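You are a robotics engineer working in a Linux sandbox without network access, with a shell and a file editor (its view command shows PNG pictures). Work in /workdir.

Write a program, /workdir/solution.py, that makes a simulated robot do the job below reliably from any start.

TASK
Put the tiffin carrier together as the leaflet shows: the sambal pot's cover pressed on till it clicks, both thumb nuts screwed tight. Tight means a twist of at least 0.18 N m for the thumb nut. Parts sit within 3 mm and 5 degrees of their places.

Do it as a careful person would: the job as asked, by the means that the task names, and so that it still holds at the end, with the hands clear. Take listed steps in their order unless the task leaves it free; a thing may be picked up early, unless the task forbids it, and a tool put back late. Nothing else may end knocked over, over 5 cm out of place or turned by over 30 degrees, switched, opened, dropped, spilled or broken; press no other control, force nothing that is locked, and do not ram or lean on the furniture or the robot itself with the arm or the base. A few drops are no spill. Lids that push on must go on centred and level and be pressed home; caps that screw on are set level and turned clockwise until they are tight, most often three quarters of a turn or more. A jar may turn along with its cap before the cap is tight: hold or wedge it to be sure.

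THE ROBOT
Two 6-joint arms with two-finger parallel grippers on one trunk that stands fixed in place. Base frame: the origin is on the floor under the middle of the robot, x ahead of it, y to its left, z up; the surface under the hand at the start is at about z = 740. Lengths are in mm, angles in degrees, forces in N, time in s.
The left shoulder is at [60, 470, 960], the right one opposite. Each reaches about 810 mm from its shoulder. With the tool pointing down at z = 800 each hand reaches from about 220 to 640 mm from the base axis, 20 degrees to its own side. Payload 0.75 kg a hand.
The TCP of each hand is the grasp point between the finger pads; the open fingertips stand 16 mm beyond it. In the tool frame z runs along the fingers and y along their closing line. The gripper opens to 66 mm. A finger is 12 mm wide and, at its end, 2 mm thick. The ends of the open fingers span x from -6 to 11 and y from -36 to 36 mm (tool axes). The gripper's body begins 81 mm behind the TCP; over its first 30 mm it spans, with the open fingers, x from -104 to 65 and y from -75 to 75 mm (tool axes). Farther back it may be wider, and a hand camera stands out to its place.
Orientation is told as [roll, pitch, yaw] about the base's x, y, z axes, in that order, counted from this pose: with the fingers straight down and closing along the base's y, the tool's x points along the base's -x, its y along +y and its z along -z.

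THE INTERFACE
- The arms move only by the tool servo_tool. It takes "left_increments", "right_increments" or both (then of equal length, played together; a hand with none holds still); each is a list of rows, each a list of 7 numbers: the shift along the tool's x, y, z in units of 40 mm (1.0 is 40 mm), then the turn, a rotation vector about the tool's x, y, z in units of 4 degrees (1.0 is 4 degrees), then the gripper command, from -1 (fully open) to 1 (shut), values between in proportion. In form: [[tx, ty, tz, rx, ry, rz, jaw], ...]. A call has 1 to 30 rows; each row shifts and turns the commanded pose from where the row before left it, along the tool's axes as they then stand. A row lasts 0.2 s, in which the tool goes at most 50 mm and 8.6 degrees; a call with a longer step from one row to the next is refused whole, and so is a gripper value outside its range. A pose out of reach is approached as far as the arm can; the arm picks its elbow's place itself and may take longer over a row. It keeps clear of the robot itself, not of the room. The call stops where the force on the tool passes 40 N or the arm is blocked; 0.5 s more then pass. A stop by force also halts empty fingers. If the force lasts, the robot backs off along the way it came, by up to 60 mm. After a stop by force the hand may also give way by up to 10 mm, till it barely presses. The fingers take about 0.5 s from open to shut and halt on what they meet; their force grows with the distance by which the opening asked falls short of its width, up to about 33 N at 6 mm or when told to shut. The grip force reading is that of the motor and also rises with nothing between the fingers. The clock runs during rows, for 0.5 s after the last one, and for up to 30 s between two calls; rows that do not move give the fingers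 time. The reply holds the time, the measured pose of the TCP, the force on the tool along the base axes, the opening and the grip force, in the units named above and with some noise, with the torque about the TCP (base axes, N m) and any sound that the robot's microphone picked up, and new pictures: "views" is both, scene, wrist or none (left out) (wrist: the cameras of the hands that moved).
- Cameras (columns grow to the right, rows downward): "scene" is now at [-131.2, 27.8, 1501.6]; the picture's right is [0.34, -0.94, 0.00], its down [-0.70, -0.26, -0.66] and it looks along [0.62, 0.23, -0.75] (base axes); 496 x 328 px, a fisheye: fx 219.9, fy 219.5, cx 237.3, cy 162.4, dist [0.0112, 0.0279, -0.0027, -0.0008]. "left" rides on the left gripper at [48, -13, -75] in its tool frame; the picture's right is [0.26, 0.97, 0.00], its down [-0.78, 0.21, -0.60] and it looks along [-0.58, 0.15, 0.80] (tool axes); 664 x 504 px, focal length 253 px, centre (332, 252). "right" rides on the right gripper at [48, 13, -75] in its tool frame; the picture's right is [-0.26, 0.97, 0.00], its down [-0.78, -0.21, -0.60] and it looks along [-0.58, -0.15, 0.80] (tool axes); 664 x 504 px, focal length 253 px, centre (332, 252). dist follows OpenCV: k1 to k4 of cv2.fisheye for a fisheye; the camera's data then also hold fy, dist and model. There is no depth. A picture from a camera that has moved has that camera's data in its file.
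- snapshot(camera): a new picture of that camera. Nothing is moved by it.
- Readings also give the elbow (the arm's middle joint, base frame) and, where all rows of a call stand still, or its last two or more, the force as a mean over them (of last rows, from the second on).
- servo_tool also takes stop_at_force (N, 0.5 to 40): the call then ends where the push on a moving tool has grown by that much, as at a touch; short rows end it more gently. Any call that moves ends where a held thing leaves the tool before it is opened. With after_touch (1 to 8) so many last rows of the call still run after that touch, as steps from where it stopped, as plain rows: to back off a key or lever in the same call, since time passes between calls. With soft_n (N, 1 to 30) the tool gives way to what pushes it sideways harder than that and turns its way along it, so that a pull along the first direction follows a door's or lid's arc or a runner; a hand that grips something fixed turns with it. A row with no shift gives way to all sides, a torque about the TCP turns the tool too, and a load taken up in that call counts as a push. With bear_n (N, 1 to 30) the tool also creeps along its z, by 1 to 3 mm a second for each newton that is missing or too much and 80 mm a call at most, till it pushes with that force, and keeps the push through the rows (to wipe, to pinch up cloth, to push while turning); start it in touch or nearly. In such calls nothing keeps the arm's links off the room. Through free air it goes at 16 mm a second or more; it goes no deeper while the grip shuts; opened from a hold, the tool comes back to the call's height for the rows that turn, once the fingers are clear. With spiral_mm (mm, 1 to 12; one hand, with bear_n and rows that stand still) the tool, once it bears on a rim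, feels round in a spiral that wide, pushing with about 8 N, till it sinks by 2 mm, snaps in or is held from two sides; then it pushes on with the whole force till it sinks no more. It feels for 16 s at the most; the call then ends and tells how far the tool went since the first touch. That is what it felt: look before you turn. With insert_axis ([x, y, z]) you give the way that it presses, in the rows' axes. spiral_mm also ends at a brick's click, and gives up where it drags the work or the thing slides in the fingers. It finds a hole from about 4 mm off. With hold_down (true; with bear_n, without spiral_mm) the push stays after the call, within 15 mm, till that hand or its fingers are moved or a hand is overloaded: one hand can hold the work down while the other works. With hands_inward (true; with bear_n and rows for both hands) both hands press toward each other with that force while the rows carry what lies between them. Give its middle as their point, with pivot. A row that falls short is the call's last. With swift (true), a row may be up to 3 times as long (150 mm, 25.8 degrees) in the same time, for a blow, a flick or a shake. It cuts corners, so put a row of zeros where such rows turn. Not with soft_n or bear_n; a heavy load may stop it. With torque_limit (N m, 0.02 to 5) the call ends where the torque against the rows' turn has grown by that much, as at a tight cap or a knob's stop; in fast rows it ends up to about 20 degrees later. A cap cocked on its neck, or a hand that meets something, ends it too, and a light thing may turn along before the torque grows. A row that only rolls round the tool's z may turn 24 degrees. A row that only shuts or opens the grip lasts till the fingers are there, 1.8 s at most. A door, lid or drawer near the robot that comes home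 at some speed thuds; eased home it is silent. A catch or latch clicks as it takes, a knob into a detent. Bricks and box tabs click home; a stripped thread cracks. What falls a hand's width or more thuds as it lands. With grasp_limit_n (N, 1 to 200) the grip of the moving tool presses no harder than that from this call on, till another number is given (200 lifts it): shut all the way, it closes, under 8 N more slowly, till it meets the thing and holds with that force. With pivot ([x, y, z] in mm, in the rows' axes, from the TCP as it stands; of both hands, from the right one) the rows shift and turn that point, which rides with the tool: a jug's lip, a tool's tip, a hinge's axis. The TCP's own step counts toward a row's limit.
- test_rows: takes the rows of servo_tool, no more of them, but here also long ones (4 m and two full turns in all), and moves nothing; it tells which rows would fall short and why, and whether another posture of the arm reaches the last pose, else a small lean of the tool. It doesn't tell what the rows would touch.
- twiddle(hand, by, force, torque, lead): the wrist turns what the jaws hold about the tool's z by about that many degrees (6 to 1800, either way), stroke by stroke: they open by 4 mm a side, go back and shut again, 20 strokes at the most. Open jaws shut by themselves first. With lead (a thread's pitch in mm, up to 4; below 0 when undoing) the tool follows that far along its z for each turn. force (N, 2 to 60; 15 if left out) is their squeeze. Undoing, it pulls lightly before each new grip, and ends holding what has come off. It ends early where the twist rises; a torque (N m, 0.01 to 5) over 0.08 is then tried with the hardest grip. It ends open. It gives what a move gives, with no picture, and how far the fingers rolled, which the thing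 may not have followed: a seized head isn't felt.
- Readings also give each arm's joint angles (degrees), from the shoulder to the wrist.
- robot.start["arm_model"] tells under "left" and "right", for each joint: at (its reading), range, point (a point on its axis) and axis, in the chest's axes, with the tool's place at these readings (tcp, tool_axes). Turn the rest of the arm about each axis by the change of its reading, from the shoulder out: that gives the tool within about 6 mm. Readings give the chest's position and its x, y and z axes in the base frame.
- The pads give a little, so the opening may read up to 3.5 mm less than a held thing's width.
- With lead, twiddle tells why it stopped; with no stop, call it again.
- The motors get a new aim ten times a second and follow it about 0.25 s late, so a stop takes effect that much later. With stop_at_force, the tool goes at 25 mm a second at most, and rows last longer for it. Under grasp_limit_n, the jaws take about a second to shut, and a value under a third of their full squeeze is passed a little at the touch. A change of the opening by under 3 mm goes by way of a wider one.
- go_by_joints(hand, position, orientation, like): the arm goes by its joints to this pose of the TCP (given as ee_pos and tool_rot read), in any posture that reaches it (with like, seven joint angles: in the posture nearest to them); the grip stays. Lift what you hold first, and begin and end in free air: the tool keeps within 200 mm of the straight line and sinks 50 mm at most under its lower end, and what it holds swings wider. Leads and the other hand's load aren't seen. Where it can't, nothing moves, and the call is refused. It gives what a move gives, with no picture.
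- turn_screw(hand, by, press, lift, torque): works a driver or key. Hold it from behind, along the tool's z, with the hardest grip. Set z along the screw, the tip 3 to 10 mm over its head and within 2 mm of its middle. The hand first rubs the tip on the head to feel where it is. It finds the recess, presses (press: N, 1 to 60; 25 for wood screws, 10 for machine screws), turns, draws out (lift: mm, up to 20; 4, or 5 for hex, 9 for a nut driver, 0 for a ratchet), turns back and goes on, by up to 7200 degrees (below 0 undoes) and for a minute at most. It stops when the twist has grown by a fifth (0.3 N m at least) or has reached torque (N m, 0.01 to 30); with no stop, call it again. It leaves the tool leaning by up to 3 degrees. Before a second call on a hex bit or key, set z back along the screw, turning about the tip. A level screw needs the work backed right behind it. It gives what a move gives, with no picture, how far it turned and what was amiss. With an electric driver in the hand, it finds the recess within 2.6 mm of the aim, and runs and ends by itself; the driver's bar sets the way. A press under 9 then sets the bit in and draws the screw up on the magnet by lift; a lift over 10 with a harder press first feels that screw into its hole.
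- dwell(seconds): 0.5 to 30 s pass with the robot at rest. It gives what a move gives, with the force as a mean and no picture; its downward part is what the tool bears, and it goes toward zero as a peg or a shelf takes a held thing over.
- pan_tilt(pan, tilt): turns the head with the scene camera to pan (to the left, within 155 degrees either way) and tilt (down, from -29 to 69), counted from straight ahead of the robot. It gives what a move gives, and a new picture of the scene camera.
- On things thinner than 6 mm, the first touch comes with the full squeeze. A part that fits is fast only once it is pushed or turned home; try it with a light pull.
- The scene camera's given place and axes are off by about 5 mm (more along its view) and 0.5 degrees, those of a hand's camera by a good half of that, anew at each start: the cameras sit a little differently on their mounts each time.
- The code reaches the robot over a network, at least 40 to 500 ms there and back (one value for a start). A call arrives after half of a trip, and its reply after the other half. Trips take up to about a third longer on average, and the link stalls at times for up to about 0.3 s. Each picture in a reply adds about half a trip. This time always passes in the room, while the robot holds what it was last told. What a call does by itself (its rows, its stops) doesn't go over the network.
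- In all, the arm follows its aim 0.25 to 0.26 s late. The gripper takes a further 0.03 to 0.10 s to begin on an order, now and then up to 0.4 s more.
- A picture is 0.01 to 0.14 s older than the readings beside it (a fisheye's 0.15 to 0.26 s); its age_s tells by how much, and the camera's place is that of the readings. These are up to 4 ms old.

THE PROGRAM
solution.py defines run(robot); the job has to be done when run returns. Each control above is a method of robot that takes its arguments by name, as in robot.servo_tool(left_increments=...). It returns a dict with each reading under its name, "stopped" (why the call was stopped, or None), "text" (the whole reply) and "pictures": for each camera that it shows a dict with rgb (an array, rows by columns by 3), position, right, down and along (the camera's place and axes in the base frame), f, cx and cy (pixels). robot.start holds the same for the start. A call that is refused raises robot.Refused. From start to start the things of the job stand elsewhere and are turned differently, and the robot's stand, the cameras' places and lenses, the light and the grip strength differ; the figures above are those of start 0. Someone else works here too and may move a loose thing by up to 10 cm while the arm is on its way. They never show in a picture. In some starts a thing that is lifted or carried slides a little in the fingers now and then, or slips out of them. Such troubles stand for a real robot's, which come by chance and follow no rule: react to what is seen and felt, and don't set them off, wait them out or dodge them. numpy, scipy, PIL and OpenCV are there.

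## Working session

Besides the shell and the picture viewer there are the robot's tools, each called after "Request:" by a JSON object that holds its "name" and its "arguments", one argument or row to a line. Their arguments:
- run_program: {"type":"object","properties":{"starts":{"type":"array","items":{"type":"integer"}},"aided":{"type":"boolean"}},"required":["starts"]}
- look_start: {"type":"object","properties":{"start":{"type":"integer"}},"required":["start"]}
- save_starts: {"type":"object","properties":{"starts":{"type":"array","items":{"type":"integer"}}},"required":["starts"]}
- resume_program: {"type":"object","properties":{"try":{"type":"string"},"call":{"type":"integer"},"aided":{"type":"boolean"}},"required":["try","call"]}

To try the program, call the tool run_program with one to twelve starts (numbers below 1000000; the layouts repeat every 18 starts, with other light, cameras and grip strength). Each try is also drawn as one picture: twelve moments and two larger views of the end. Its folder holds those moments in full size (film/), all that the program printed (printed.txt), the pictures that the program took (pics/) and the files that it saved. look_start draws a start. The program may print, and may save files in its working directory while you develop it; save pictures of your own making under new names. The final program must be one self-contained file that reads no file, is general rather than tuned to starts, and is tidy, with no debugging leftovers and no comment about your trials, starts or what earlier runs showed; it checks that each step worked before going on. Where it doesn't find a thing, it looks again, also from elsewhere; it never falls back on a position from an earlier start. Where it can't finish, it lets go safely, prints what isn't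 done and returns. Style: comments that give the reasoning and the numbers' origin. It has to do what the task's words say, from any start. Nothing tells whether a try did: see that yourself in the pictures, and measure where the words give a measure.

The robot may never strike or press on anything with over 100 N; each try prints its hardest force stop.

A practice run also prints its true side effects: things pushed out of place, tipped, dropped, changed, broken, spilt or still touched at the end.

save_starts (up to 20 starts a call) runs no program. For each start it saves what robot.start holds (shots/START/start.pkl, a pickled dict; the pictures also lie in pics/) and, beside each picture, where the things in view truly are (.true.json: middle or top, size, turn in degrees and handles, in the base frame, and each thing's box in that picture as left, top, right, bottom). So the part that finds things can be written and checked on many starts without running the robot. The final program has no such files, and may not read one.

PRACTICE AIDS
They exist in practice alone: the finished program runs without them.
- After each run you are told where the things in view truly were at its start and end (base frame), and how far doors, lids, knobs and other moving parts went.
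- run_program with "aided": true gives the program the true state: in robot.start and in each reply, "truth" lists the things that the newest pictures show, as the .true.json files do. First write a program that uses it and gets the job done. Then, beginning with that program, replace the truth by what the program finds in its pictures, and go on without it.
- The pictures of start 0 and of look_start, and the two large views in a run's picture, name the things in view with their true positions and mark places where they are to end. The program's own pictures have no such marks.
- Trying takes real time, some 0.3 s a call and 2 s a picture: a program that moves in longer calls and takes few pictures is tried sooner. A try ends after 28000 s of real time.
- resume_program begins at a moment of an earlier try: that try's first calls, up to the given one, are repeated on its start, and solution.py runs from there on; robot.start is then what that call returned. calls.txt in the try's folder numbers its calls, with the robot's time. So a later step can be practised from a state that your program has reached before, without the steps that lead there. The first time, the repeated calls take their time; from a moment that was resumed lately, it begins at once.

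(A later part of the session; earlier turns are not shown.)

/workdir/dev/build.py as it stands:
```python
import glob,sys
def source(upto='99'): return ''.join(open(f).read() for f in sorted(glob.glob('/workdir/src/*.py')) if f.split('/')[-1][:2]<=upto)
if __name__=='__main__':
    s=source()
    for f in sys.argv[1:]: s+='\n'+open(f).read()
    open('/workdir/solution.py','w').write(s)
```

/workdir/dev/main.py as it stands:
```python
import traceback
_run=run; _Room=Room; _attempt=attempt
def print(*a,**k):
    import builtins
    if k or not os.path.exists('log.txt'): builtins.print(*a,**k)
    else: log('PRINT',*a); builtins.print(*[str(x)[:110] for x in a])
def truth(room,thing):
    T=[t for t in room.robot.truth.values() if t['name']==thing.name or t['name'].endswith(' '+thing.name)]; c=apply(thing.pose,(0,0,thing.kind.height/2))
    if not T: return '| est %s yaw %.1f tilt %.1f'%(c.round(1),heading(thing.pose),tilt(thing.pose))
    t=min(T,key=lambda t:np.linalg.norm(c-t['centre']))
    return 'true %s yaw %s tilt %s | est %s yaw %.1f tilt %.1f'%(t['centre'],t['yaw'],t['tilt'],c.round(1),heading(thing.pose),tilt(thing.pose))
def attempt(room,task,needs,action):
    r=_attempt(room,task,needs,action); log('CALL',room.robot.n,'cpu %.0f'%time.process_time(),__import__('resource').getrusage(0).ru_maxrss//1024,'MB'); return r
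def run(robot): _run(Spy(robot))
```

```bash
cd /workdir; for r in 016_start2 016_start4 017_start2 019_start2 022_start28; do echo == $r; grep -n -B4 "^TEXT.*left the tool" runs/$r/log.txt | cut -c1-170; done; grep -h "thud" runs/*/log.txt | cut -c1-200 | head
```

```text
== 016_start2
672-   stroke 29 wound 0.027 25.5 7.8 [-0.18, 0.07, 0.16] [ 0.11  0.27 -2.64] [0.3, -0.5, 20.3]
673-   stroke 30 wound 0.075 25.2 8.7 [-0.16, 0.01, 0.21] [ 0.    0.68 -2.53] [-1.1, -0.3, 20.7]
674-true [270.0, 10.0, 910.0] yaw 57.0 tilt 0 | est [270.4   9.3 912.4] yaw -24.3 tilt 0.5
675-   stroke 31 wound 0.075 25.0 8.8 [0.11, 0.01, 0.25] [ 0.1   0.47 -2.85] [-0.5, -0.3, 20.6]
676:TEXT 615 ['stopped in row 12 (right hand): the held thing left the tool; the commanded pose is now the measured one']
== 016_start4
946-true [263.0, -40.0, 910.0] yaw 43.0 tilt 0 | est [268.6 -39.7 912.4] yaw 36.3 tilt 0.3
947-   stroke 26 wound 0.098 24.6 11.5 [-0.13, 0.05, 0.12] [ 3.04  0.78 -4.46] [-0.3, 0.5, 1.2]
948-   stroke 27 wound 0.094 25.1 11.0 [0.04, -0.05, 0.1] [ 3.23  0.28 -4.46] [-0.3, 1.0, 0.5]
949-   stroke 28 wound 0.091 24.4 8.2 [-0.15, 0.14, 0.1] [ 6.93 -1.03 -4.18] [-0.6, 0.2, 0.7]
950:TEXT 784 ['stopped in row 12 (right hand): the held thing left the tool; the commanded pose is now the measured one']
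== 017_start2
35-stroke 3 6 q 119.3 wound 0.097 [0.01, 0.1, 0.26] 20.2 24.4 [2.2, 1.9, 0.0]
36-stroke 3 7 q 129.2 wound 0.109 [0.12, 0.03, 0.22] 20.1 24.4 [-1.1, -6.4, -0.6]
37-    frame [326.0, -36.0, 825.0] -40.0 0 | in lid [325.0, -36.0, 899.0] 140.0 6 | handle [323.0, -35.0, 923.0] -40.0 6 | mb nut [450.0, -200.0, 988.0] 30.0 0 | mb nut [
38-stroke 4 0 q 59.3 wound 0.090 [-0.07, -0.01, 0.2] 20.0 22.9 [-2.4, -2.8, -0.8]
39:TEXT 628 ['stopped in row 3 (right hand): the held thing left the tool; the commanded pose is now the measured one']
== 019_start2
44-  measured blur 0.68 true [339.0, -25.0, 894.0] yaw 152.0 tilt 0 | est [338.4 -25.5 893.1] yaw -25.3 tilt 1.5
45-reach_in right mark 35.7 tilt 60 [406.39 -63.41 909.43] [ 26.  42. -20.  59.  86.  67.] 22
46-   steady 25.5 7.3 [ 0.46 -0.01  0.5  -0.12 -0.09  0.08]
47-    frame [340.0, -25.0, 824.0] -26.0 0 | in lid [340.0, -25.0, 894.0] 153.0 0 | handle [340.0, -25.0, 918.0] -26.0 0 | mb nut [450.0, -200.0, 988.0] 30.0 0 | mb nut [
48:TEXT 1023 ['stopped in row 3 (left hand): the held thing left the tool; the commanded pose is now the measured one']
--
62-x 69.0 left stroke 6 -36:0.13 -30:0.11 -25:0.13 -20:0.11 -16:0.09 -10:0.09 -5:0.11 -0:0.10 4:0.09 9:0.11 15:0.09 20:0.08 24:0.12 30:0.07 35:0.12 40:0.10 0.0 16.1 [ 9.9
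63-    frame [355.0, -32.0, 825.0] -31.0 0 | in lid [355.0, -32.0, 894.0] 149.0 0 | handle [356.0, -31.0, 918.0] -31.0 0 | mb nut [450.0, -200.0, 988.0] 30.0 0 | mb nut [
64-x 69.0 left stroke 7 -35:0.10 -30:0.08 -25:0.12 -20:0.12 -15:0.13 -10:0.10 -6:0.11 -0:0.07 5:0.11 10:0.06 15:0.09 20:0.09 25:0.08 29:0.09 35:0.06 39:0.13 0.0 15.7 [ 9.
65-    frame [355.0, -30.0, 824.0] -32.0 0 | in lid [355.0, -30.0, 894.0] 148.0 0 | handle [356.0, -30.0, 918.0] -32.0 0 | mb nut [450.0, -200.0, 988.0] 30.0 0 | mb nut [
66:TEXT 1160 ['stopped in row 2 (right hand): the held thing left the tool; the commanded pose is now the measured one']
== 022_start28
764-  measured blur 0.79 true [513.0, -461.0, 748.0] yaw -26.0 tilt 0 | est [ 523.  -456.2  748. ] yaw 91.3 tilt 0.1
765-   look 145 right thumb nut match 0.89 share 1.00 [-0.35  0.11  1.82 -0.03  0.13 -0.03] sd 1.0
766-pick thumb nut right miss [-0.36  0.91  0.43 -0.28  0.06 -0.24] [  1.  39.   1.   0.  50. -90.]
767-   width 24.8 28.4
768:TEXT 671 ['stopped in row 1 (right hand): the held thing left the tool; the commanded pose is now the measured one']
```

```bash
cd /workdir; cp -r src /tmp/src_v7; python3 dev/build.py dev/aid.py dev/main.py; python3 -c "
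import ast;ast.parse(open('/workdir/solution.py').read())"; python3 /tmp/t8.py 4 2>&1 | tail -n 25 | cut -c1-170
```

```text
Traceback (most recent call last):
  File "/tmp/t8.py", line 22, in <module>
    try: survey(room)
         ~~~~~~^^^^^^
  File "<string>", line 1514, in survey
  File "/tmp/t8.py", line 8, in <lambda>
    truth=lambda room,th:'%.1f'%near(th)
                                ~~~~^^^^
  File "/tmp/t8.py", line 7, in near
    c=apply(th.pose,(0,0,th.kind.height/2)); return min(np.linalg.norm(c-t['centre']) if th.kind in GRASPS else np.linalg.norm((truepose(t)-th.pose)[:2,3]) for t in tr if
                                                    ~~~^^^^^^^^^^^^^^^^^^^^^^^^^^^^^^^^^^^^^^^^^^^^^^^^^^^^^^^^^^^^^^^^^^^^^^^^^^^^^^^^^^^^^^^^^^^^^^^^^^^^^^^^^^^^^^^^^^^
ValueError: min() iterable argument is empty
```

```bash
cd /workdir; sed -i 's/^truth=lambda room,th:.*/truth=lambda room,th:"-" if th.kind is RACK else "%.1f"%near(th)/' /tmp/t8.py; cat /tmp/t8.py | cut -c1-220; python3 /tmp/t8.py 4 2>&1 | tail -n 25 | cut -c1-170
```

```text
import os; os.environ['OPENBLAS_NUM_THREADS']='1'
exec(open('/workdir/dev/h.py').read()); cv2.setNumThreads(1)
V=int(os.environ.get('V',0))
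def log(*a):
    if a[0]=='SURVEY' or (V and a[0]!='   look'): print(*a) if V else None
def near(th):
    c=apply(th.pose,(0,0,th.kind.height/2)); return min(np.linalg.norm(c-t['centre']) if th.kind in GRASPS else np.linalg.norm((truepose(t)-th.pose)[:2,3]) for t in tr if KINDS[t['name']] is th.kind)
truth=lambda room,th:"-" if th.kind is RACK else "%.1f"%near(th)
for k in map(int,sys.argv[1].split(',')):
    L=pickle.load(open(f'/workdir/runs/006_start{k}/log.pkl','rb')); tr={}; t0=time.time(); P=[]
    room=Room(FakeRobot(L['start']),[Thing(n,KINDS[n]) for n in ['green tiffin tier','yellow tiffin tier','pink tiffin tier','tiffin lid','tiffin frame','tiffin handle','tier divider','sambal pot','sambal pot cover','thu
    for n,s in enumerate(L['shots']):
        a=room.arms[s['side']=='right']; a.width=s['width']
        for t in s['truth']: tr[(t['name'],tuple(np.round(np.array(t['centre'])/20)))]=t
        if n%9 not in(2,4): P.append(Picture(a,s['pic'],[]))
    tr=list(tr.values()); N=[0]
    def look_around(room):
        N[0]+=1
        if N[0]>1: raise Trouble
        room.pictures+=P; return P
    refine=lambda room:None
    try: survey(room)
    except Trouble: pass
    import resource; print(resource.getrusage(0).ru_maxrss//1024,"MB",k,"%.0fs"%(time.time()-t0),room.front,' '.join('%s:%s'%(th.name.replace('tiffin ','').replace('sambal pot c','c')[:4],truth(room,th) if th.stay else '
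224 MB 4 51s 217.5 gree:3.7 yell:4.2 pink:2.1 lid:2.3 fram:2.4 hand:2.0 tier:3.8 samb:3.6 cove:2.0 thum:3.3 thum:2.2 tray:5.0 tray:3.8 leaf:1.3 rack:-
```

Request:
{"name": "run_program", "arguments": {
  "starts": [40,37,48,52,39,38,44,47,49,50,53,58],
  "aided": true
}}

```text
start 40: the program ran to its end; ended at 1913 s after 1032 calls; force stops 0; side effects: none; picture: runs/023_start40/film.png
truly, at the start (base frame, mm): tiffin frame middle [431.0, -37.0, 824.0], turned -75.0 degrees; green tiffin tier middle [364.0, 316.0, 769.0], turned -82.0 degrees; yellow tiffin tier middle [507.0, 316.0, 769.0], turned 100.0 degrees; pink tiffin tier middle [403.0, -237.0, 769.0], turned 178.0 degrees; tier divider middle [386.0, 178.0, 762.0], turned -82.0 degrees; sambal pot middle [485.0, 166.0, 759.0], turned 35.0 degrees; tiffin lid middle [438.0, -415.0, 757.0], turned 70.0 degrees; tiffin handle middle [604.0, -440.0, 769.0], turned 137.0 degrees; sambal pot cover middle [581.0, -197.0, 750.0], turned 160.0 degrees; thumb nut middle [329.0, 130.0, 752.0], turned 94.0 degrees; thumb nut middle [323.0, -106.0, 748.0], turned 155.0 degrees; black lid tray middle [456.0, -324.0, 745.0], turned -92.0 degrees; tiffin leaflet middle [731.0, -53.0, 873.0], turned -91.0 degrees; black tier tray middle [445.0, 267.0, 747.0], turned -82.0 degrees
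truly, at the end (base frame, mm): tiffin frame middle [336.0, -8.0, 824.0], turned -34.0 degrees; green tiffin tier middle [336.0, -8.0, 770.0], turned -34.0 degrees; yellow tiffin tier middle [335.0, -7.0, 816.0], turned 146.0 degrees; pink tiffin tier middle [335.0, -7.0, 862.0], turned -34.0 degrees; tiffin lid middle [336.0, -7.0, 894.0], turned -34.0 degrees; tiffin handle middle [336.0, -7.0, 918.0], turned -34.0 degrees; thumb nut middle [278.0, 31.0, 906.0], turned -94.0 degrees; thumb nut middle [393.0, -46.0, 906.0], turned 145.0 degrees; black lid tray middle [456.0, -324.0, 745.0], turned -92.0 degrees; black tier tray middle [445.0, 267.0, 747.0], turned -82.0 degrees
Trouble with setting up the frame: the thumb nut is not to be seen where it should be
The tiffin carrier is put together.

start 37: the program ran to its end; ended at 2077 s after 1170 calls; force stops 0; side effects: none; picture: runs/023_start37/film.png
truly, at the start (base frame, mm): tiffin frame middle [489.0, -38.0, 824.0], turned 142.0 degrees; green tiffin tier middle [390.0, 331.0, 769.0], turned 83.0 degrees; yellow tiffin tier middle [532.0, 315.0, 769.0], turned -89.0 degrees; pink tiffin tier middle [395.0, -245.0, 769.0], turned -180.0 degrees; tier divider middle [391.0, 173.0, 762.0], turned -89.0 degrees; sambal pot middle [307.0, 37.0, 755.0], turned -161.0 degrees; tiffin lid middle [362.0, -401.0, 757.0], turned -173.0 degrees; tiffin handle middle [616.0, -328.0, 769.0], turned 34.0 degrees; sambal pot cover middle [315.0, -112.0, 746.0], turned 137.0 degrees; thumb nut middle [624.0, 302.0, 748.0], turned -134.0 degrees; thumb nut middle [277.0, -218.0, 748.0], turned 0.0 degrees; black lid tray middle [450.0, -330.0, 745.0], turned -90.0 degrees; black tier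 tray middle [460.0, 254.0, 747.0], turned -89.0 degrees; tiffin leaflet middle [730.0, -40.0, 873.0], turned -90.0 degrees
truly, at the end (base frame, mm): tiffin frame middle [338.0, 13.0, 824.0], turned -156.0 degrees; green tiffin tier middle [338.0, 12.0, 770.0], turned 23.0 degrees; yellow tiffin tier middle [338.0, 12.0, 816.0], turned -157.0 degrees; pink tiffin tier middle [338.0, 14.0, 862.0], turned -157.0 degrees; tiffin lid middle [338.0, 13.0, 894.0], turned -157.0 degrees; tiffin handle middle [338.0, 13.0, 918.0], turned 23.0 degrees; thumb nut middle [401.0, 41.0, 906.0], turned 101.0 degrees; thumb nut middle [274.0, -15.0, 906.0], turned -4.0 degrees; black lid tray middle [450.0, -330.0, 745.0], turned -90.0 degrees; black tier tray middle [460.0, 254.0, 747.0], turned -89.0 degrees
Trouble with setting up the frame: the sambal pot is not to be seen where it should be
The tiffin carrier is put together.

start 48: the program ran to its end; ended at 2340 s after 1059 calls; force stops 0; side effects: none; picture: runs/023_start48/film.png
truly, at the start (base frame, mm): tiffin frame middle [379.0, -41.0, 824.0], turned 171.0 degrees; green tiffin tier middle [356.0, 360.0, 769.0], turned 93.0 degrees; yellow tiffin tier middle [517.0, 328.0, 769.0], turned 88.0 degrees; pink tiffin tier middle [397.0, -240.0, 769.0], turned 168.0 degrees; tier divider middle [363.0, 196.0, 762.0], turned -88.0 degrees; sambal pot middle [568.0, -60.0, 755.0], turned 113.0 degrees; tiffin lid middle [324.0, -412.0, 757.0], turned -69.0 degrees; tiffin handle middle [528.0, -478.0, 769.0], turned 179.0 degrees; sambal pot cover middle [562.0, -172.0, 746.0], turned -25.0 degrees; thumb nut middle [496.0, 70.0, 748.0], turned 178.0 degrees; thumb nut middle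 [647.0, -336.0, 748.0], turned -1.0 degrees; black lid tray middle [432.0, -334.0, 745.0], turned -102.0 degrees; black tier tray middle [429.0, 279.0, 747.0], turned -88.0 degrees
truly, at the end (base frame, mm): tiffin frame middle [347.0, -11.0, 824.0], turned -163.0 degrees; green tiffin tier middle [347.0, -12.0, 770.0], turned -163.0 degrees; yellow tiffin tier middle [347.0, -11.0, 816.0], turned -163.0 degrees; pink tiffin tier middle [347.0, -11.0, 862.0], turned -163.0 degrees; tiffin lid middle [348.0, -11.0, 894.0], turned 17.0 degrees; tiffin handle middle [348.0, -11.0, 918.0], turned -162.0 degrees; thumb nut middle [413.0, 9.0, 906.0], turned -95.0 degrees; thumb nut middle [282.0, -32.0, 906.0], turned -20.0 degrees; black lid tray middle [432.0, -334.0, 745.0], turned -102.0 degrees; black tier tray middle [430.0, 278.0, 747.0], turned -88.0 degrees
The tiffin carrier is put together.

start 52: the program ran to its end; ended at 1971 s after 1019 calls; force stops 0; side effects: none; picture: runs/023_start52/film.png
truly, at the start (base frame, mm): tiffin frame middle [427.0, 59.0, 824.0], turned -114.0 degrees; green tiffin tier middle [463.0, 437.0, 769.0], turned 76.0 degrees; yellow tiffin tier middle [623.0, 410.0, 769.0], turned -90.0 degrees; pink tiffin tier middle [487.0, -149.0, 769.0], turned -65.0 degrees; tier divider middle [480.0, 270.0, 762.0], turned -90.0 degrees; sambal pot middle [465.0, 224.0, 759.0], turned 144.0 degrees; tiffin lid middle [470.0, -318.0, 757.0], turned 174.0 degrees; tiffin handle middle [604.0, -394.0, 769.0], turned -120.0 degrees; sambal pot cover middle [659.0, -180.0, 750.0], turned 61.0 degrees; thumb nut middle [573.0, 101.0, 748.0], turned 40.0 degrees; thumb nut middle [652.0, 120.0, 748.0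], turned -151.0 degrees; black lid tray middle [533.0, -249.0, 745.0], turned -96.0 degrees; black tier tray middle [550.0, 350.0, 747.0], turned -90.0 degrees
truly, at the end (base frame, mm): tiffin frame middle [369.0, 37.0, 824.0], turned -148.0 degrees; green tiffin tier middle [369.0, 37.0, 770.0], turned 31.0 degrees; yellow tiffin tier middle [369.0, 37.0, 816.0], turned -149.0 degrees; pink tiffin tier middle [369.0, 37.0, 862.0], turned 31.0 degrees; tiffin lid middle [369.0, 37.0, 894.0], turned -149.0 degrees; tiffin handle middle [369.0, 37.0, 918.0], turned -149.0 degrees; thumb nut middle [428.0, 73.0, 906.0], turned 146.0 degrees; thumb nut middle [310.0, 1.0, 906.0], turned 131.0 degrees; black tier tray middle [550.0, 350.0, 747.0], turned -90.0 degrees; black lid tray middle [533.0, -249.0, 745.0], turned -96.0 degrees
Trouble with fitting the tiffin lid: the tiffin lid is not to be seen where it should be
The tiffin carrier is put together.

start 39: the program ran to its end; ended at 2261 s after 1266 calls; force stops 0; side effects: none; picture: runs/023_start39/film.png
truly, at the start (base frame, mm): tiffin frame middle [458.0, -64.0, 824.0], turned -90.0 degrees; green tiffin tier middle [341.0, 323.0, 769.0], turned -92.0 degrees; yellow tiffin tier middle [504.0, 349.0, 769.0], turned 93.0 degrees; pink tiffin tier middle [376.0, -267.0, 769.0], turned 179.0 degrees; tier divider middle [338.0, 183.0, 762.0], turned -92.0 degrees; sambal pot middle [582.0, -9.0, 755.0], turned -112.0 degrees; tiffin lid middle [389.0, -427.0, 757.0], turned 156.0 degrees; tiffin handle middle [705.0, -366.0, 766.0], turned 87.0 degrees; sambal pot cover middle [339.0, -76.0, 746.0], turned -94.0 degrees; thumb nut middle [355.0, 8.0, 748.0], turned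 28.0 degrees; thumb nut middle [588.0, -151.0, 748.0], turned -134.0 degrees; black lid tray middle [430.0, -354.0, 745.0], turned -91.0 degrees; black tier tray middle [412.0, 260.0, 747.0], turned -92.0 degrees
truly, at the end (base frame, mm): tiffin frame middle [331.0, 5.0, 824.0], turned -140.0 degrees; green tiffin tier middle [332.0, 6.0, 770.0], turned 40.0 degrees; yellow tiffin tier middle [332.0, 5.0, 816.0], turned -140.0 degrees; pink tiffin tier middle [331.0, 6.0, 862.0], turned -140.0 degrees; tiffin lid middle [332.0, 5.0, 894.0], turned -140.0 degrees; tiffin handle middle [725.0, -366.0, 749.0], turned 87.0 degrees; thumb nut middle [443.0, 218.0, 752.0], turned 1.0 degrees; black lid tray middle [430.0, -354.0, 745.0], turned -91.0 degrees; black tier tray middle [412.0, 260.0, 747.0], turned -93.0 degrees
Trouble with fitting the tiffin handle: the right arm was stopped: stopped in row 2 (right hand): the held thi
Trouble with fitting the tiffin handle: the tiffin handle is not to be seen where it should be
Trouble with fitting the tiffin handle: the tiffin handle is not to be seen where it should be
Trouble with fitting the tiffin handle: the tiffin handle is not to be seen where it should be
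Trouble with fitting the tiffin handle: the tiffin handle is not to be seen where it should be
Trouble with fitting the tiffin handle: the tiffin handle is not to be seen where it should be
Not done: fitting the tiffin handle, starting the first nut, starting the second nut, tightening the nuts

start 38: the program ran to its end; ended at 2238 s after 1287 calls; force stops 0; side effects: none; picture: runs/023_start38/film.png
truly, at the start (base frame, mm): tiffin frame middle [496.0, 44.0, 824.0], turned -92.0 degrees; green tiffin tier middle [390.0, 407.0, 769.0], turned -90.0 degrees; yellow tiffin tier middle [555.0, 369.0, 769.0], turned 167.0 degrees; pink tiffin tier middle [332.0, 46.0, 765.0], turned 120.0 degrees; tier divider middle [394.0, 267.0, 762.0], turned -90.0 degrees; sambal pot middle [341.0, 218.0, 759.0], turned 177.0 degrees; tiffin lid middle [439.0, -351.0, 757.0], turned -179.0 degrees; tiffin handle middle [682.0, -347.0, 766.0], turned -86.0 degrees; sambal pot cover middle [608.0, -338.0, 750.0], turned -127.0 degrees; thumb nut middle [624.0, -38.0, 748.0], turned -26.0 degrees; thumb nut middle [362.0, -207.0, 752.0], turned 92.0 degrees; black tier tray middle [464.0, 348.0, 747.0], turned -90.0 degrees; black lid tray middle [493.0, -275.0, 745.0], turned -89.0 degrees
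truly, at the end (base frame, mm): tiffin frame middle [339.0, -4.0, 824.0], turned -40.0 degrees; green tiffin tier middle [340.0, -5.0, 770.0], turned -40.0 degrees; yellow tiffin tier middle [339.0, -4.0, 816.0], turned 140.0 degrees; pink tiffin tier middle [339.0, -4.0, 862.0], turned 140.0 degrees; tiffin lid middle [338.0, -4.0, 894.0], turned 140.0 degrees; tiffin handle middle [339.0, -4.0, 918.0], turned -40.0 degrees; thumb nut middle [392.0, -48.0, 906.0], turned -71.0 degrees; thumb nut middle [286.0, 40.0, 906.0], turned -4.0 degrees; black tier tray middle [464.0, 348.0, 747.0], turned -90.0 degrees; black lid tray middle [493.0, -275.0, 745.0], turned -89.0 degrees
The tiffin carrier is put together.

start 44: the program ran to its end; ended at 1174 s after 542 calls; force stops 0; side effects: none; picture: runs/023_start44/film.png
truly, at the start (base frame, mm): tiffin frame middle [369.0, -22.0, 824.0], turned -142.0 degrees; green tiffin tier middle [339.0, 357.0, 769.0], turned -94.0 degrees; yellow tiffin tier middle [509.0, 383.0, 770.0], turned 23.0 degrees; pink tiffin tier middle [330.0, -237.0, 769.0], turned 144.0 degrees; tier divider middle [334.0, 217.0, 762.0], turned -94.0 degrees; sambal pot middle [432.0, 163.0, 759.0], turned -138.0 degrees; tiffin lid middle [386.0, -399.0, 757.0], turned -172.0 degrees; tiffin handle middle [611.0, -380.0, 769.0], turned 25.0 degrees; sambal pot cover middle [690.0, -283.0, 746.0], turned 81.0 degrees; thumb nut middle [520.0, 142.0, 752.0], turned -147.0 degrees; thumb nut middle [545.0, -310.0, 752.0], turned 66.0 degrees; black tier tray middle [409.0, 292.0, 747.0], turned -94.0 degrees; black lid tray middle [430.0, -317.0, 745.0], turned -82.0 degrees; tiffin leaflet middle [729.0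, 4.0, 873.0], turned -90.0 degrees
truly, at the end (base frame, mm): tiffin frame middle [413.0, 36.0, 824.0], turned -146.0 degrees; green tiffin tier middle [414.0, 35.0, 770.0], turned 34.0 degrees; yellow tiffin tier middle [381.0, 331.0, 769.0], turned -46.0 degrees; pink tiffin tier middle [330.0, -237.0, 769.0], turned 144.0 degrees; tier divider middle [415.0, 34.0, 768.0], turned 33.0 degrees; sambal pot middle [432.0, 163.0, 759.0], turned -138.0 degrees; tiffin lid middle [386.0, -399.0, 757.0], turned -172.0 degrees; tiffin handle middle [611.0, -380.0, 769.0], turned 25.0 degrees; sambal pot cover middle [690.0, -283.0, 746.0], turned 81.0 degrees; thumb nut middle [545.0, -310.0, 752.0], turned 66.0 degrees; black tier tray middle [409.0, 292.0, 747.0], turned -94.0 degrees; black lid tray middle [430.0, -317.0, 745.0], turned -82.0 degrees
Trouble with fitting the yellow tiffin tier: the tiffin frame is not to be seen where it should be
Trouble with fitting the yellow tiffin tier: the left hand did not get down round the yellow tiffin tier
Trouble with fitting the yellow tiffin tier: the left hand did not get down round the yellow tiffin tier
Trouble with fitting the yellow tiffin tier: the left hand did not get down round the yellow tiffin tier
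Trouble with fitting the yellow tiffin tier: the left hand did not get down round the yellow tiffin tier
Trouble with fitting the yellow tiffin tier: the left hand did not get down round the yellow tiffin tier
Not done: fitting the yellow tiffin tier, fitting the pink tiffin tier, fitting the sambal pot, closing the sa

start 47: the program ran to its end; ended at 2541 s after 1295 calls; force stops 0; side effects: none; picture: runs/023_start47/film.png
truly, at the start (base frame, mm): tiffin frame middle [448.0, 24.0, 824.0], turned -166.0 degrees; green tiffin tier middle [360.0, 336.0, 769.0], turned -89.0 degrees; yellow tiffin tier middle [506.0, 339.0, 769.0], turned -89.0 degrees; pink tiffin tier middle [346.0, -225.0, 769.0], turned -8.0 degrees; tier divider middle [366.0, 196.0, 762.0], turned -89.0 degrees; sambal pot middle [720.0, 268.0, 755.0], turned -119.0 degrees; tiffin lid middle [419.0, -390.0, 757.0], turned 18.0 degrees; tiffin handle middle [542.0, -346.0, 770.0], turned -85.0 degrees; sambal pot cover middle [285.0, -16.0, 746.0], turned -64.0 degrees; thumb nut middle [407.0, 142.0, 752.0], turned 88.0 degrees; thumb nut middle [383.0, -98.0, 748.0], turned -177.0 degrees; black tier tray middle [434.0, 278.0, 747.0], turned -89.0 degrees; black lid tray middle [433.0, -295.0, 745.0], turned -85.0 degrees
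truly, at the end (base frame, mm): tiffin frame middle [326.0, 25.0, 824.0], turned -154.0 degrees; green tiffin tier middle [326.0, 25.0, 770.0], turned 26.0 degrees; yellow tiffin tier middle [326.0, 25.0, 816.0], turned 26.0 degrees; pink tiffin tier middle [326.0, 26.0, 862.0], turned -154.0 degrees; tiffin lid middle [326.0, 25.0, 894.0], turned -154.0 degrees; tiffin handle middle [326.0, 25.0, 918.0], turned -154.0 degrees; thumb nut middle [388.0, 56.0, 906.0], turned 73.0 degrees; thumb nut middle [264.0, -5.0, 906.0], turned -71.0 degrees; black lid tray middle [432.0, -295.0, 745.0], turned -85.0 degrees; black tier tray middle [434.0, 278.0, 747.0], turned -89.0 degrees
Trouble with fitting the pink tiffin tier: the pink tiffin tier does not sit in its place
Trouble with fitting the sambal pot: the left arm was stopped: stopped in row 5 (left hand): the held thing le
The tiffin carrier is put together.

start 49: the program ran to its end; ended at 2090 s after 1029 calls; force stops 0; side effects: none; picture: runs/023_start49/film.png
truly, at the start (base frame, mm): tiffin frame middle [366.0, 72.0, 824.0], turned -3.0 degrees; green tiffin tier middle [377.0, 410.0, 769.0], turned -90.0 degrees; yellow tiffin tier middle [523.0, 410.0, 769.0], turned -90.0 degrees; pink tiffin tier middle [377.0, -123.0, 769.0], turned -179.0 degrees; tier divider middle [380.0, 270.0, 762.0], turned -90.0 degrees; sambal pot middle [277.0, 286.0, 755.0], turned 44.0 degrees; tiffin lid middle [373.0, -303.0, 757.0], turned -11.0 degrees; tiffin handle middle [557.0, -350.0, 769.0], turned 0.0 degrees; sambal pot cover middle [685.0, -228.0, 746.0], turned -19.0 degrees; thumb nut middle [669.0, 321.0, 748.0], turned -122.0 degrees; thumb nut middle [565.0, 88.0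, 748.0], turned -30.0 degrees; black lid tray middle [433.0, -207.0, 745.0], turned -89.0 degrees; black tier tray middle [450.0, 350.0, 747.0], turned -90.0 degrees; tiffin leaflet middle [719.0, 70.0, 873.0], turned -90.0 degrees
truly, at the end (base frame, mm): tiffin frame middle [324.0, 43.0, 824.0], turned 7.0 degrees; green tiffin tier middle [324.0, 43.0, 770.0], turned -173.0 degrees; yellow tiffin tier middle [323.0, 43.0, 816.0], turned 7.0 degrees; pink tiffin tier middle [323.0, 43.0, 862.0], turned 7.0 degrees; tiffin lid middle [324.0, 43.0, 894.0], turned -173.0 degrees; tiffin handle middle [324.0, 43.0, 918.0], turned 7.0 degrees; thumb nut middle [392.0, 52.0, 906.0], turned -30.0 degrees; thumb nut middle [255.0, 35.0, 906.0], turned 48.0 degrees; black tier tray middle [450.0, 350.0, 747.0], turned -90.0 degrees; black lid tray middle [432.0, -207.0, 745.0], turned -89.0 degrees
The tiffin carrier is put together.

start 50: the program ran to its end; ended at 2415 s after 1127 calls; force stops 0; side effects: none; picture: runs/023_start50/film.png
truly, at the start (base frame, mm): tiffin frame middle [460.0, -53.0, 824.0], turned 115.0 degrees; green tiffin tier middle [345.0, 357.0, 769.0], turned -17.0 degrees; yellow tiffin tier middle [516.0, 256.0, 769.0], turned -98.0 degrees; pink tiffin tier middle [380.0, -259.0, 769.0], turned -180.0 degrees; tier divider middle [353.0, 184.0, 762.0], turned -93.0 degrees; sambal pot middle [508.0, 124.0, 759.0], turned -90.0 degrees; tiffin lid middle [388.0, -444.0, 757.0], turned 162.0 degrees; tiffin handle middle [541.0, -403.0, 770.0], turned -90.0 degrees; sambal pot cover middle [677.0, -340.0, 746.0], turned 124.0 degrees; thumb nut middle [317.0, 32.0, 748.0], turned 20.0 degrees; thumb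 nut middle [523.0, -281.0, 752.0], turned 31.0 degrees; black lid tray middle [435.0, -344.0, 745.0], turned -90.0 degrees; black tier tray middle [427.0, 260.0, 747.0], turned -93.0 degrees; tiffin leaflet middle [716.0, -13.0, 873.0], turned -89.0 degrees
truly, at the end (base frame, mm): tiffin frame middle [332.0, -6.0, 824.0], turned 36.0 degrees; green tiffin tier middle [332.0, -7.0, 770.0], turned -144.0 degrees; yellow tiffin tier middle [331.0, -6.0, 816.0], turned -144.0 degrees; pink tiffin tier middle [332.0, -7.0, 862.0], turned -144.0 degrees; tiffin lid middle [332.0, -6.0, 894.0], turned -144.0 degrees; tiffin handle middle [332.0, -6.0, 918.0], turned -144.0 degrees; thumb nut middle [387.0, 34.0, 906.0], turned 63.0 degrees; thumb nut middle [276.0, -47.0, 906.0], turned 77.0 degrees; black lid tray middle [435.0, -343.0, 745.0], turned -90.0 degrees; black tier tray middle [439.0, 247.0, 747.0], turned -93.0 degrees
Trouble with setting up the frame: the thumb nut is not to be seen where it should be
Trouble with setting up the frame: the right arm was stopped: stopped in row 1 (left hand): the held thing lef
The tiffin carrier is put together.

start 53: the program ran to its end; ended at 2363 s after 1356 calls; force stops 0; side effects: none; picture: runs/023_start53/film.png
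truly, at the start (base frame, mm): tiffin frame middle [455.0, 110.0, 824.0], turned -90.0 degrees; green tiffin tier middle [355.0, 455.0, 769.0], turned -93.0 degrees; yellow tiffin tier middle [519.0, 357.0, 770.0], turned -102.0 degrees; pink tiffin tier middle [384.0, -75.0, 769.0], turned 103.0 degrees; tier divider middle [351.0, 315.0, 762.0], turned -93.0 degrees; sambal pot middle [353.0, 86.0, 755.0], turned 6.0 degrees; tiffin lid middle [408.0, -236.0, 757.0], turned -179.0 degrees; tiffin handle middle [490.0, -84.0, 770.0], turned 83.0 degrees; sambal pot cover middle [553.0, 64.0, 746.0], turned -99.0 degrees; thumb nut middle [604.0, -380.0, 748.0], turned -61.0 degrees; black tier tray middle [425.0, 391.0, 747.0], turned -93.0 degrees; black lid tray middle [462.0, -160.0, 745.0], turned -89.0 degrees; tiffin leaflet middle [730.0, 110.0, 873.0], turned -90.0 degrees
truly, at the end (base frame, mm): tiffin frame middle [322.0, 70.0, 824.0], turned -150.0 degrees; green tiffin tier middle [322.0, 70.0, 770.0], turned -150.0 degrees; yellow tiffin tier middle [322.0, 71.0, 816.0], turned -150.0 degrees; pink tiffin tier middle [322.0, 70.0, 862.0], turned -150.0 degrees; tiffin lid middle [321.0, 70.0, 894.0], turned 30.0 degrees; tiffin handle middle [321.0, 70.0, 918.0], turned 30.0 degrees; thumb nut middle [382.0, 104.0, 906.0], turned 164.0 degrees; thumb nut middle [262.0, 36.0, 906.0], turned -35.0 degrees; black tier tray middle [425.0, 391.0, 747.0], turned -93.0 degrees; black lid tray middle [462.0, -160.0, 745.0], turned -89.0 degrees
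Trouble with setting up the frame: the sambal pot is not to be seen where it should be
Trouble with starting the second nut: the thumb nut does not go into its place
The tiffin carrier is put together.

start 58: the program ran to its end; ended at 1808 s after 924 calls; force stops 0; side effects: none; picture: runs/023_start58/film.png
truly, at the start (base frame, mm): tiffin frame middle [431.0, -37.0, 824.0], turned -75.0 degrees; green tiffin tier middle [364.0, 316.0, 769.0], turned -82.0 degrees; yellow tiffin tier middle [507.0, 315.0, 769.0], turned 100.0 degrees; pink tiffin tier middle [403.0, -237.0, 769.0], turned 178.0 degrees; tier divider middle [386.0, 178.0, 762.0], turned -82.0 degrees; sambal pot middle [485.0, 166.0, 759.0], turned 35.0 degrees; tiffin lid middle [438.0, -416.0, 757.0], turned 70.0 degrees; tiffin handle middle [604.0, -440.0, 769.0], turned 137.0 degrees; sambal pot cover middle [581.0, -197.0, 750.0], turned 160.0 degrees; thumb nut middle [329.0, 130.0, 752.0], turned 94.0 degrees; thumb nut middle [323.0, -106.0, 748.0], turned 155.0 degrees; black lid tray middle [456.0, -324.0, 745.0], turned -92.0 degrees; black tier tray middle [445.0, 267.0, 747.0], turned -82.0 degrees
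truly, at the end (base frame, mm): tiffin frame middle [335.0, -21.0, 824.0], turned -33.0 degrees; green tiffin tier middle [335.0, -21.0, 770.0], turned -33.0 degrees; yellow tiffin tier middle [335.0, -20.0, 816.0], turned 147.0 degrees; pink tiffin tier middle [335.0, -20.0, 862.0], turned -33.0 degrees; tiffin lid middle [335.0, -21.0, 894.0], turned -33.0 degrees; tiffin handle middle [335.0, -21.0, 918.0], turned -33.0 degrees; thumb nut middle [277.0, 16.0, 906.0], turned -108.0 degrees; thumb nut middle [393.0, -58.0, 906.0], turned 144.0 degrees; black lid tray middle [456.0, -324.0, 745.0], turned -92.0 degrees; black tier tray middle [445.0, 267.0, 747.0], turned -82.0 degrees
The tiffin carrier is put together.
```

```bash
cd /workdir; grep -n "DONE\|^PRINT\|^TEXT\|^pick\|^fetch\|^aside\|^SEAT" runs/023_start44/log.txt | cut -c1-230 | tail -n 40
```

```text
149:DONE finding the things 203.8
152:fetch tiffin frame right [ 69.   0. 110.] 3.6739403974420594e-16
157:pick tiffin frame right miss [-0.69 -0.9   0.61 -0.53  0.24 -0.1 ] [ 58.  32.  -8.  -0.  65. -70.]
170:DONE setting up the frame 246.3
172:fetch green tiffin tier left [28.3  45.29 36.  ] 1.6
177:pick green tiffin tier left miss [ 0.72 -0.14  0.49  0.09  0.07 -0.01] [-23.  21.  29.  -0.  39. -78.]
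222:SEAT green tiffin tier [-0.52 -1.56 -0.16  0.09  0.08  0.1 ] true [326.0, -2.0, 770.0] yaw 34.0 tilt 0 | est [331.1  -1.9 769.4] yaw 34.5 tilt 0.1
223:DONE fitting the green tiffin tier 339.7
225:fetch tier divider left [-16.   0.  26.] 1.8900000000000001
230:pick tier divider left miss [ 0.9  -0.43  0.52  0.1  -0.17  0.15] [-37.  33.  11. -10.  59. 153.]
275:SEAT tier divider [-0.25  1.07  0.84  0.44  0.11 -0.07] true [329.0, -5.0, 768.0] yaw 34.0 tilt 0 | est [333.2  -2.8 767.7] yaw -55.4 tilt 0.5
276:DONE fitting the tier divider 463.6
278:fetch yellow tiffin tier left [ 0.  53.4 36. ] 0.0
283:pick yellow tiffin tier left miss [ 0.33  0.41 -0.33  0.15  0.18  0.04] [ -5.  31.  10.   0.  48. -28.]
345:PRINT Trouble with fitting the yellow tiffin tier: the tiffin frame is not to be seen where it should be
436:fetch yellow tiffin tier left [ 0.  53.4 36. ] 0.0
441:pick yellow tiffin tier left miss [ -3.12   3.25 -13.06   0.81   0.87  -0.03] [-50.  39.  -8.   0.  58.  95.]
456:PRINT Trouble with fitting the yellow tiffin tier: the left hand did not get down round the yellow tiffin tier
541:fetch yellow tiffin tier left [ 0.  53.4 36. ] 0.0
546:pick yellow tiffin tier left miss [ -3.38   4.44 -12.82   1.05   1.14  -0.01] [-49.  40. -10.  -0.  59. -84.]
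561:PRINT Trouble with fitting the yellow tiffin tier: the left hand did not get down round the yellow tiffin tier
647:fetch yellow tiffin tier left [11.1  52.23 36.  ] 0.6
652:pick yellow tiffin tier left miss [ -3.01   2.53 -12.21   0.64   0.51  -0.09] [-49.  41. -11.  -0.  60. 109.]
667:PRINT Trouble with fitting the yellow tiffin tier: the left hand did not get down round the yellow tiffin tier
758:fetch yellow tiffin tier left [ 0.  53.4 36. ] 0.0
763:pick yellow tiffin tier left miss [ -3.18   2.91 -12.89   0.73   0.74  -0.1 ] [-50.  41. -12.   0.  60.  96.]
778:PRINT Trouble with fitting the yellow tiffin tier: the left hand did not get down round the yellow tiffin tier
864:fetch yellow tiffin tier left [ 0.  53.4 36. ] 0.0
869:pick yellow tiffin tier left miss [ -2.83   3.69 -12.99   1.04   0.73  -0.04] [-50.  41. -13.  -0.  61.  96.]
884:PRINT Trouble with fitting the yellow tiffin tier: the left hand did not get down round the yellow tiffin tier
886:DONE clearing the hands 1174.3
888:PRINT Not done: fitting the yellow tiffin tier, fitting the pink tiffin tier, fitting the sambal pot, closing the sambal pot, fitting the tiffin lid, fitting the tiffin handle, starting the first nut, starting the second nut, 
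```

```bash
cd /workdir; n=$(grep -n "^fetch tiffin handle" runs/023_start39/log.txt | head -1 | cut -d: -f1); sed -n "$n,+40p" runs/023_start39/log.txt | cut -c1-200; grep -c leant runs/023_*/text.txt
```

```text
fetch tiffin handle right [ 0.  0. 40.] 2.0
   view right blur 3.49 -> 1.40 stays
   look 150 right tiffin handle match 0.88 share 1.00 [-1.04  0.21  1.82 -0.19 -0.04  0.21] sd 3.0
  measured blur 0.81 true [705.0, -366.0, 766.0] yaw 87.0 tilt 0 | est [ 698.7 -373.9  765.6] yaw -93.9 tilt 0.1
   look 151 right tiffin handle match 0.87 share 0.95 [-0.05 -0.3   0.83  0.05 -0.24 -0.09] sd 1.0
pick tiffin handle right miss [ 0.02  0.45 -0.36 -0.01 -0.12  0.28] [ 10.  59. -43.  -6.  55. 106.]
   width 16.5 32.5
TEXT 637 ['stopped in row 2 (right hand): the held thing left the tool; the commanded pose is now the measured one']
TROUBLE fitting the tiffin handle 1181.2 Traceback (most recent call last):
  File "solution.py", line 253, in follow
    self.play(commands, rest=1)
    ~~~~~~~~~^^^^^^^^^^^^^^^^^^
  File "solution.py", line 2368, in _p
    _play(self,*a,**k); r=self.reply; T=self.tcp_at(self.reading); F=np.array(r[self.side+'_wrist_force']); M=np.array(r[self.side+'_ft_torque'])+np.cross(T[:3,3]/1000,F)
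    ~~~~~^^^^^^^^^^^^^
  File "solution.py", line 218, in play
    self.send([(step, self.opening) for step in steps + [np.zeros(6)] * rest])
    ~~~~~~~~~^^^^^^^^^^^^^^^^^^^^^^^^^^^^^^^^^^^^^^^^^^^^^^^^^^^^^^^^^^^^^^^^^
  File "solution.py", line 208, in send
    raise Trouble(f"the {self.side} arm was stopped: {reply['stopped'] or 'it fell short'}")
<run_path>.Trouble: the right arm was stopped: stopped in row 2 (right hand): the held thing left the tool; the commanded pose is now the measured one

PRINT Trouble with fitting the tiffin handle: the right arm was stopped: stopped in row 2 (right hand): the held thing left the tool; the commanded pose is now the measured one
   place [330.05   0.49 881.78] mark 0.81 4
   look 156 left tiffin lid match 0.90 share 0.70 [ 0.05 -0.91 -0.54 -0.27  0.23  0.06] sd 5.9
   look 157 left tiffin lid match 0.88 share 0.66 [-0.06  0.13 -0.97  0.18 -0.06 -0.06] sd 1.2
   look 163 right tiffin lid match 0.77 share 0.62 [-0.84 -0.32  0.82  0.99  0.05 -0.02] sd 1.2
   look 161 right tiffin lid match 0.74 share 0.80 [-1.37 -0.68 -0.19  1.   -0.14 -0.18] sd 1.6
search tiffin handle
   place [ 701.14 -372.72  763.55] mark 0.31 4
   place [330.51   1.38 893.61] mark 0.36 4
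   place [ 692.5 -372.5  742. ] mark 0.43 4
   place [ 630. -145.  742.] mark 0.42 4
   place [620.  30. 742.] mark 0.31 4
   place [607.5 -57.5 742. ] mark 0.30 4
   place [807.5 607.5 742. ] mark 0.23 2
   place [610.    2.5 742. ] mark 0.28 4
search thumb nut
   place [ 582.34 -158.4   739.68] mark 0.81 4
   look 165 right thumb nut match 0.84 share 1.00 [ 3.86 -1.51 -5.33 -1.34 -1.59  5.1 ] sd 6.5
   look 162 right thumb nut match 0.81 share 1.00 [-0.24  1.5  -0.68 -0.21  1.03  0.34] sd 3.2
runs/023_start37/text.txt:0
runs/023_start38/text.txt:0
runs/023_start39/text.txt:0
runs/023_start40/text.txt:0
runs/023_start44/text.txt:0
runs/023_start47/text.txt:0
runs/023_start48/text.txt:0
runs/023_start49/text.txt:0
runs/023_start50/text.txt:0
runs/023_start52/text.txt:0
runs/023_start53/text.txt:0
runs/023_start58/text.txt:0
```

View /workdir/runs/023_start44/film.png

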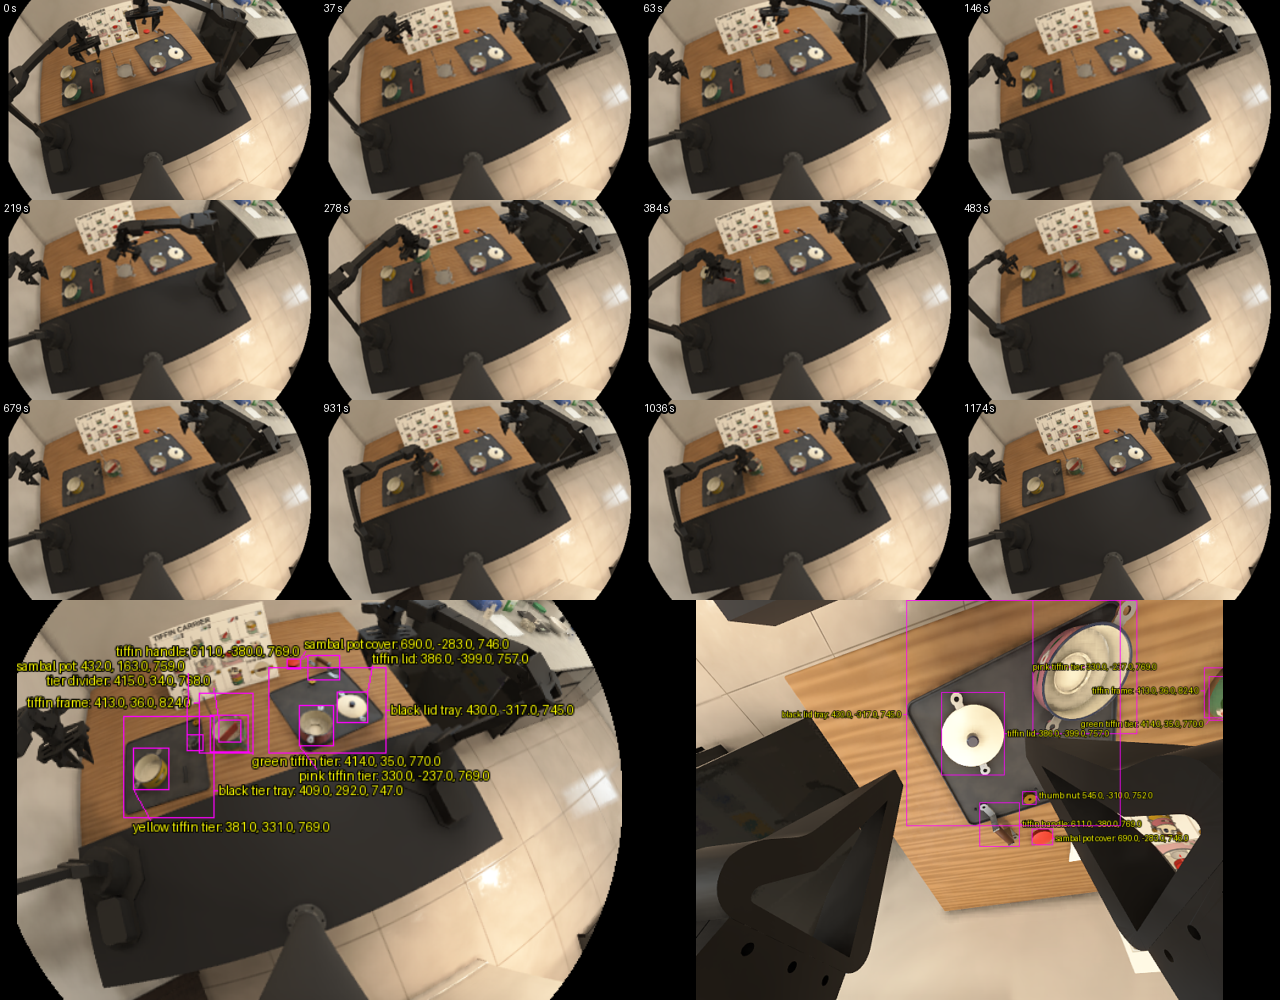

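```bash
cd /workdir; sed -n 345,362p runs/023_start44/log.txt | cut -c1-170; sed -n 419,436p runs/023_start44/log.txt | cut -c1-170
```

```text
PRINT Trouble with fitting the yellow tiffin tier: the tiffin frame is not to be seen where it should be
   view right blur 14.44 -> 2.51 moves
   look 61 right yellow tiffin tier match 0.78 share 0.58 [ 3.22  2.31 -6.25  6.64  0.52  3.2 ] sd 13.2
  measured blur 1.05 true [384.0, 329.0, 809.0] yaw -42.0 tilt 7 | est [387.8 328.2 806.7] yaw -41.9 tilt 6.9
   lower [  0.34   0.56 -23.28   0.23  -0.01   0.02] [-5.7, 1.2, 1.2] 3.1
   lower [-1.43  0.66 -9.1   0.06  0.19 -0.25] [-2.3, 1.3, 1.1] 3.1
   lower [-0.31  0.7   2.23  0.21  0.18  0.02] [0.4, 1.6, 4.1] 3.1
   place [332.53  -3.22 743.83] mark 0.14 4
   place [385.   330.   743.83] mark 0.80 4
   look 62 left green tiffin tier match 0.84 share 0.90 [-1.23  0.96 -0.21 -0.13  0.21 -0.25] sd 5.9
   look 63 left green tiffin tier match 0.95 share 0.65 [ 0.14  0.45 -0.13  0.3  -0.36 -0.09] sd 1.5
   look 72 right green tiffin tier match 0.59 share 0.78 [ 0.09 -0.55 -0.86 -0.31 -0.05 -0.18] sd 2.2
   look 71 right green tiffin tier match 0.66 share 0.82 [-0.54 -0.56  1.11  0.    0.43 -0.04] sd 2.5
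search yellow tiffin tier
   place [385.28 329.33 741.77] mark 0.00 0
   place [332.08  -1.62 790.09] mark 0.21 4
   place [ 335. -235.  742.] mark 0.78 4
   place [407.5  50.  742. ] mark 0.76 4
   look 67 left thumb nut match 0.86 share 1.00 [-0.02  0.03 -0.59  0.08  0.57 -0.06] sd 0.9
SURVEY 225.0 
  green tiffin tier true [402.0, 51.0, 770.0] yaw 34.0 tilt 0 | est [384.7 331.3 769. ] yaw -45.4 tilt 0.0 
  yellow tiffin tier true [381.0, 331.0, 769.0] yaw -46.0 tilt 0 | est [407.3  52.  769.6] yaw 34.6 tilt 0.3 
  pink tiffin tier true [330.0, -237.0, 769.0] yaw 144.0 tilt 0 | est [ 335.8 -235.8  769.7] yaw 144.6 tilt 0.4 
  tiffin lid true [386.0, -399.0, 757.0] yaw -172.0 tilt 0 | est [ 393.  -397.7  757. ] yaw 8.7 tilt 1.0 
  tiffin frame true [402.0, 51.0, 824.0] yaw -146.0 tilt 0 | est [386.3 332.  823.9] yaw 134.5 tilt 0.0 
  tiffin handle true [611.0, -380.0, 769.0] yaw 25.0 tilt 2 | est [ 617.7 -377.8  768.9] yaw 25.8 tilt 1.8 
  tier divider true [404.0, 50.0, 768.0] yaw 34.0 tilt 0 | est [384.5 331.1 766.6] yaw -135.4 tilt 0.0 
  sambal pot true [432.0, 163.0, 759.0] yaw -138.0 tilt 0 | est [436.7 163.6 758.6] yaw 2.3 tilt 1.8 
  sambal pot cover true [690.0, -283.0, 746.0] yaw 81.0 tilt 0 | est [ 695.8 -280.6  745.3] yaw 0.3 tilt 0.1 
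  thumb nut true [545.0, -310.0, 752.0] yaw 66.0 tilt 0 | est [ 551.6 -308.   752.7] yaw 5.5 tilt 5.5 
  thumb nut true [520.0, 142.0, 752.0] yaw -147.0 tilt 0 | est [525.2 142.9 751.5] yaw -8.9 tilt 2.8 
  tray true [430.0, -317.0, 745.0] yaw -82.0 tilt 0 | est [ 435. -315.  747.] yaw 9.0 tilt 0.0 
  tray true [409.0, 292.0, 747.0] yaw -94.0 tilt 0 | est [412.5 292.5 747. ] yaw -4.5 tilt 0.0 
  leaflet true [729.0, 4.0, 873.0] yaw -90.0 tilt 0 | est [640.   5. 873.] yaw 0.0 tilt 0.0 
  rack | est [337.4 216.9 750.1] yaw 176.6 tilt 0.0
fetch yellow tiffin tier left [ 0.  53.4 36. ] 0.0
```

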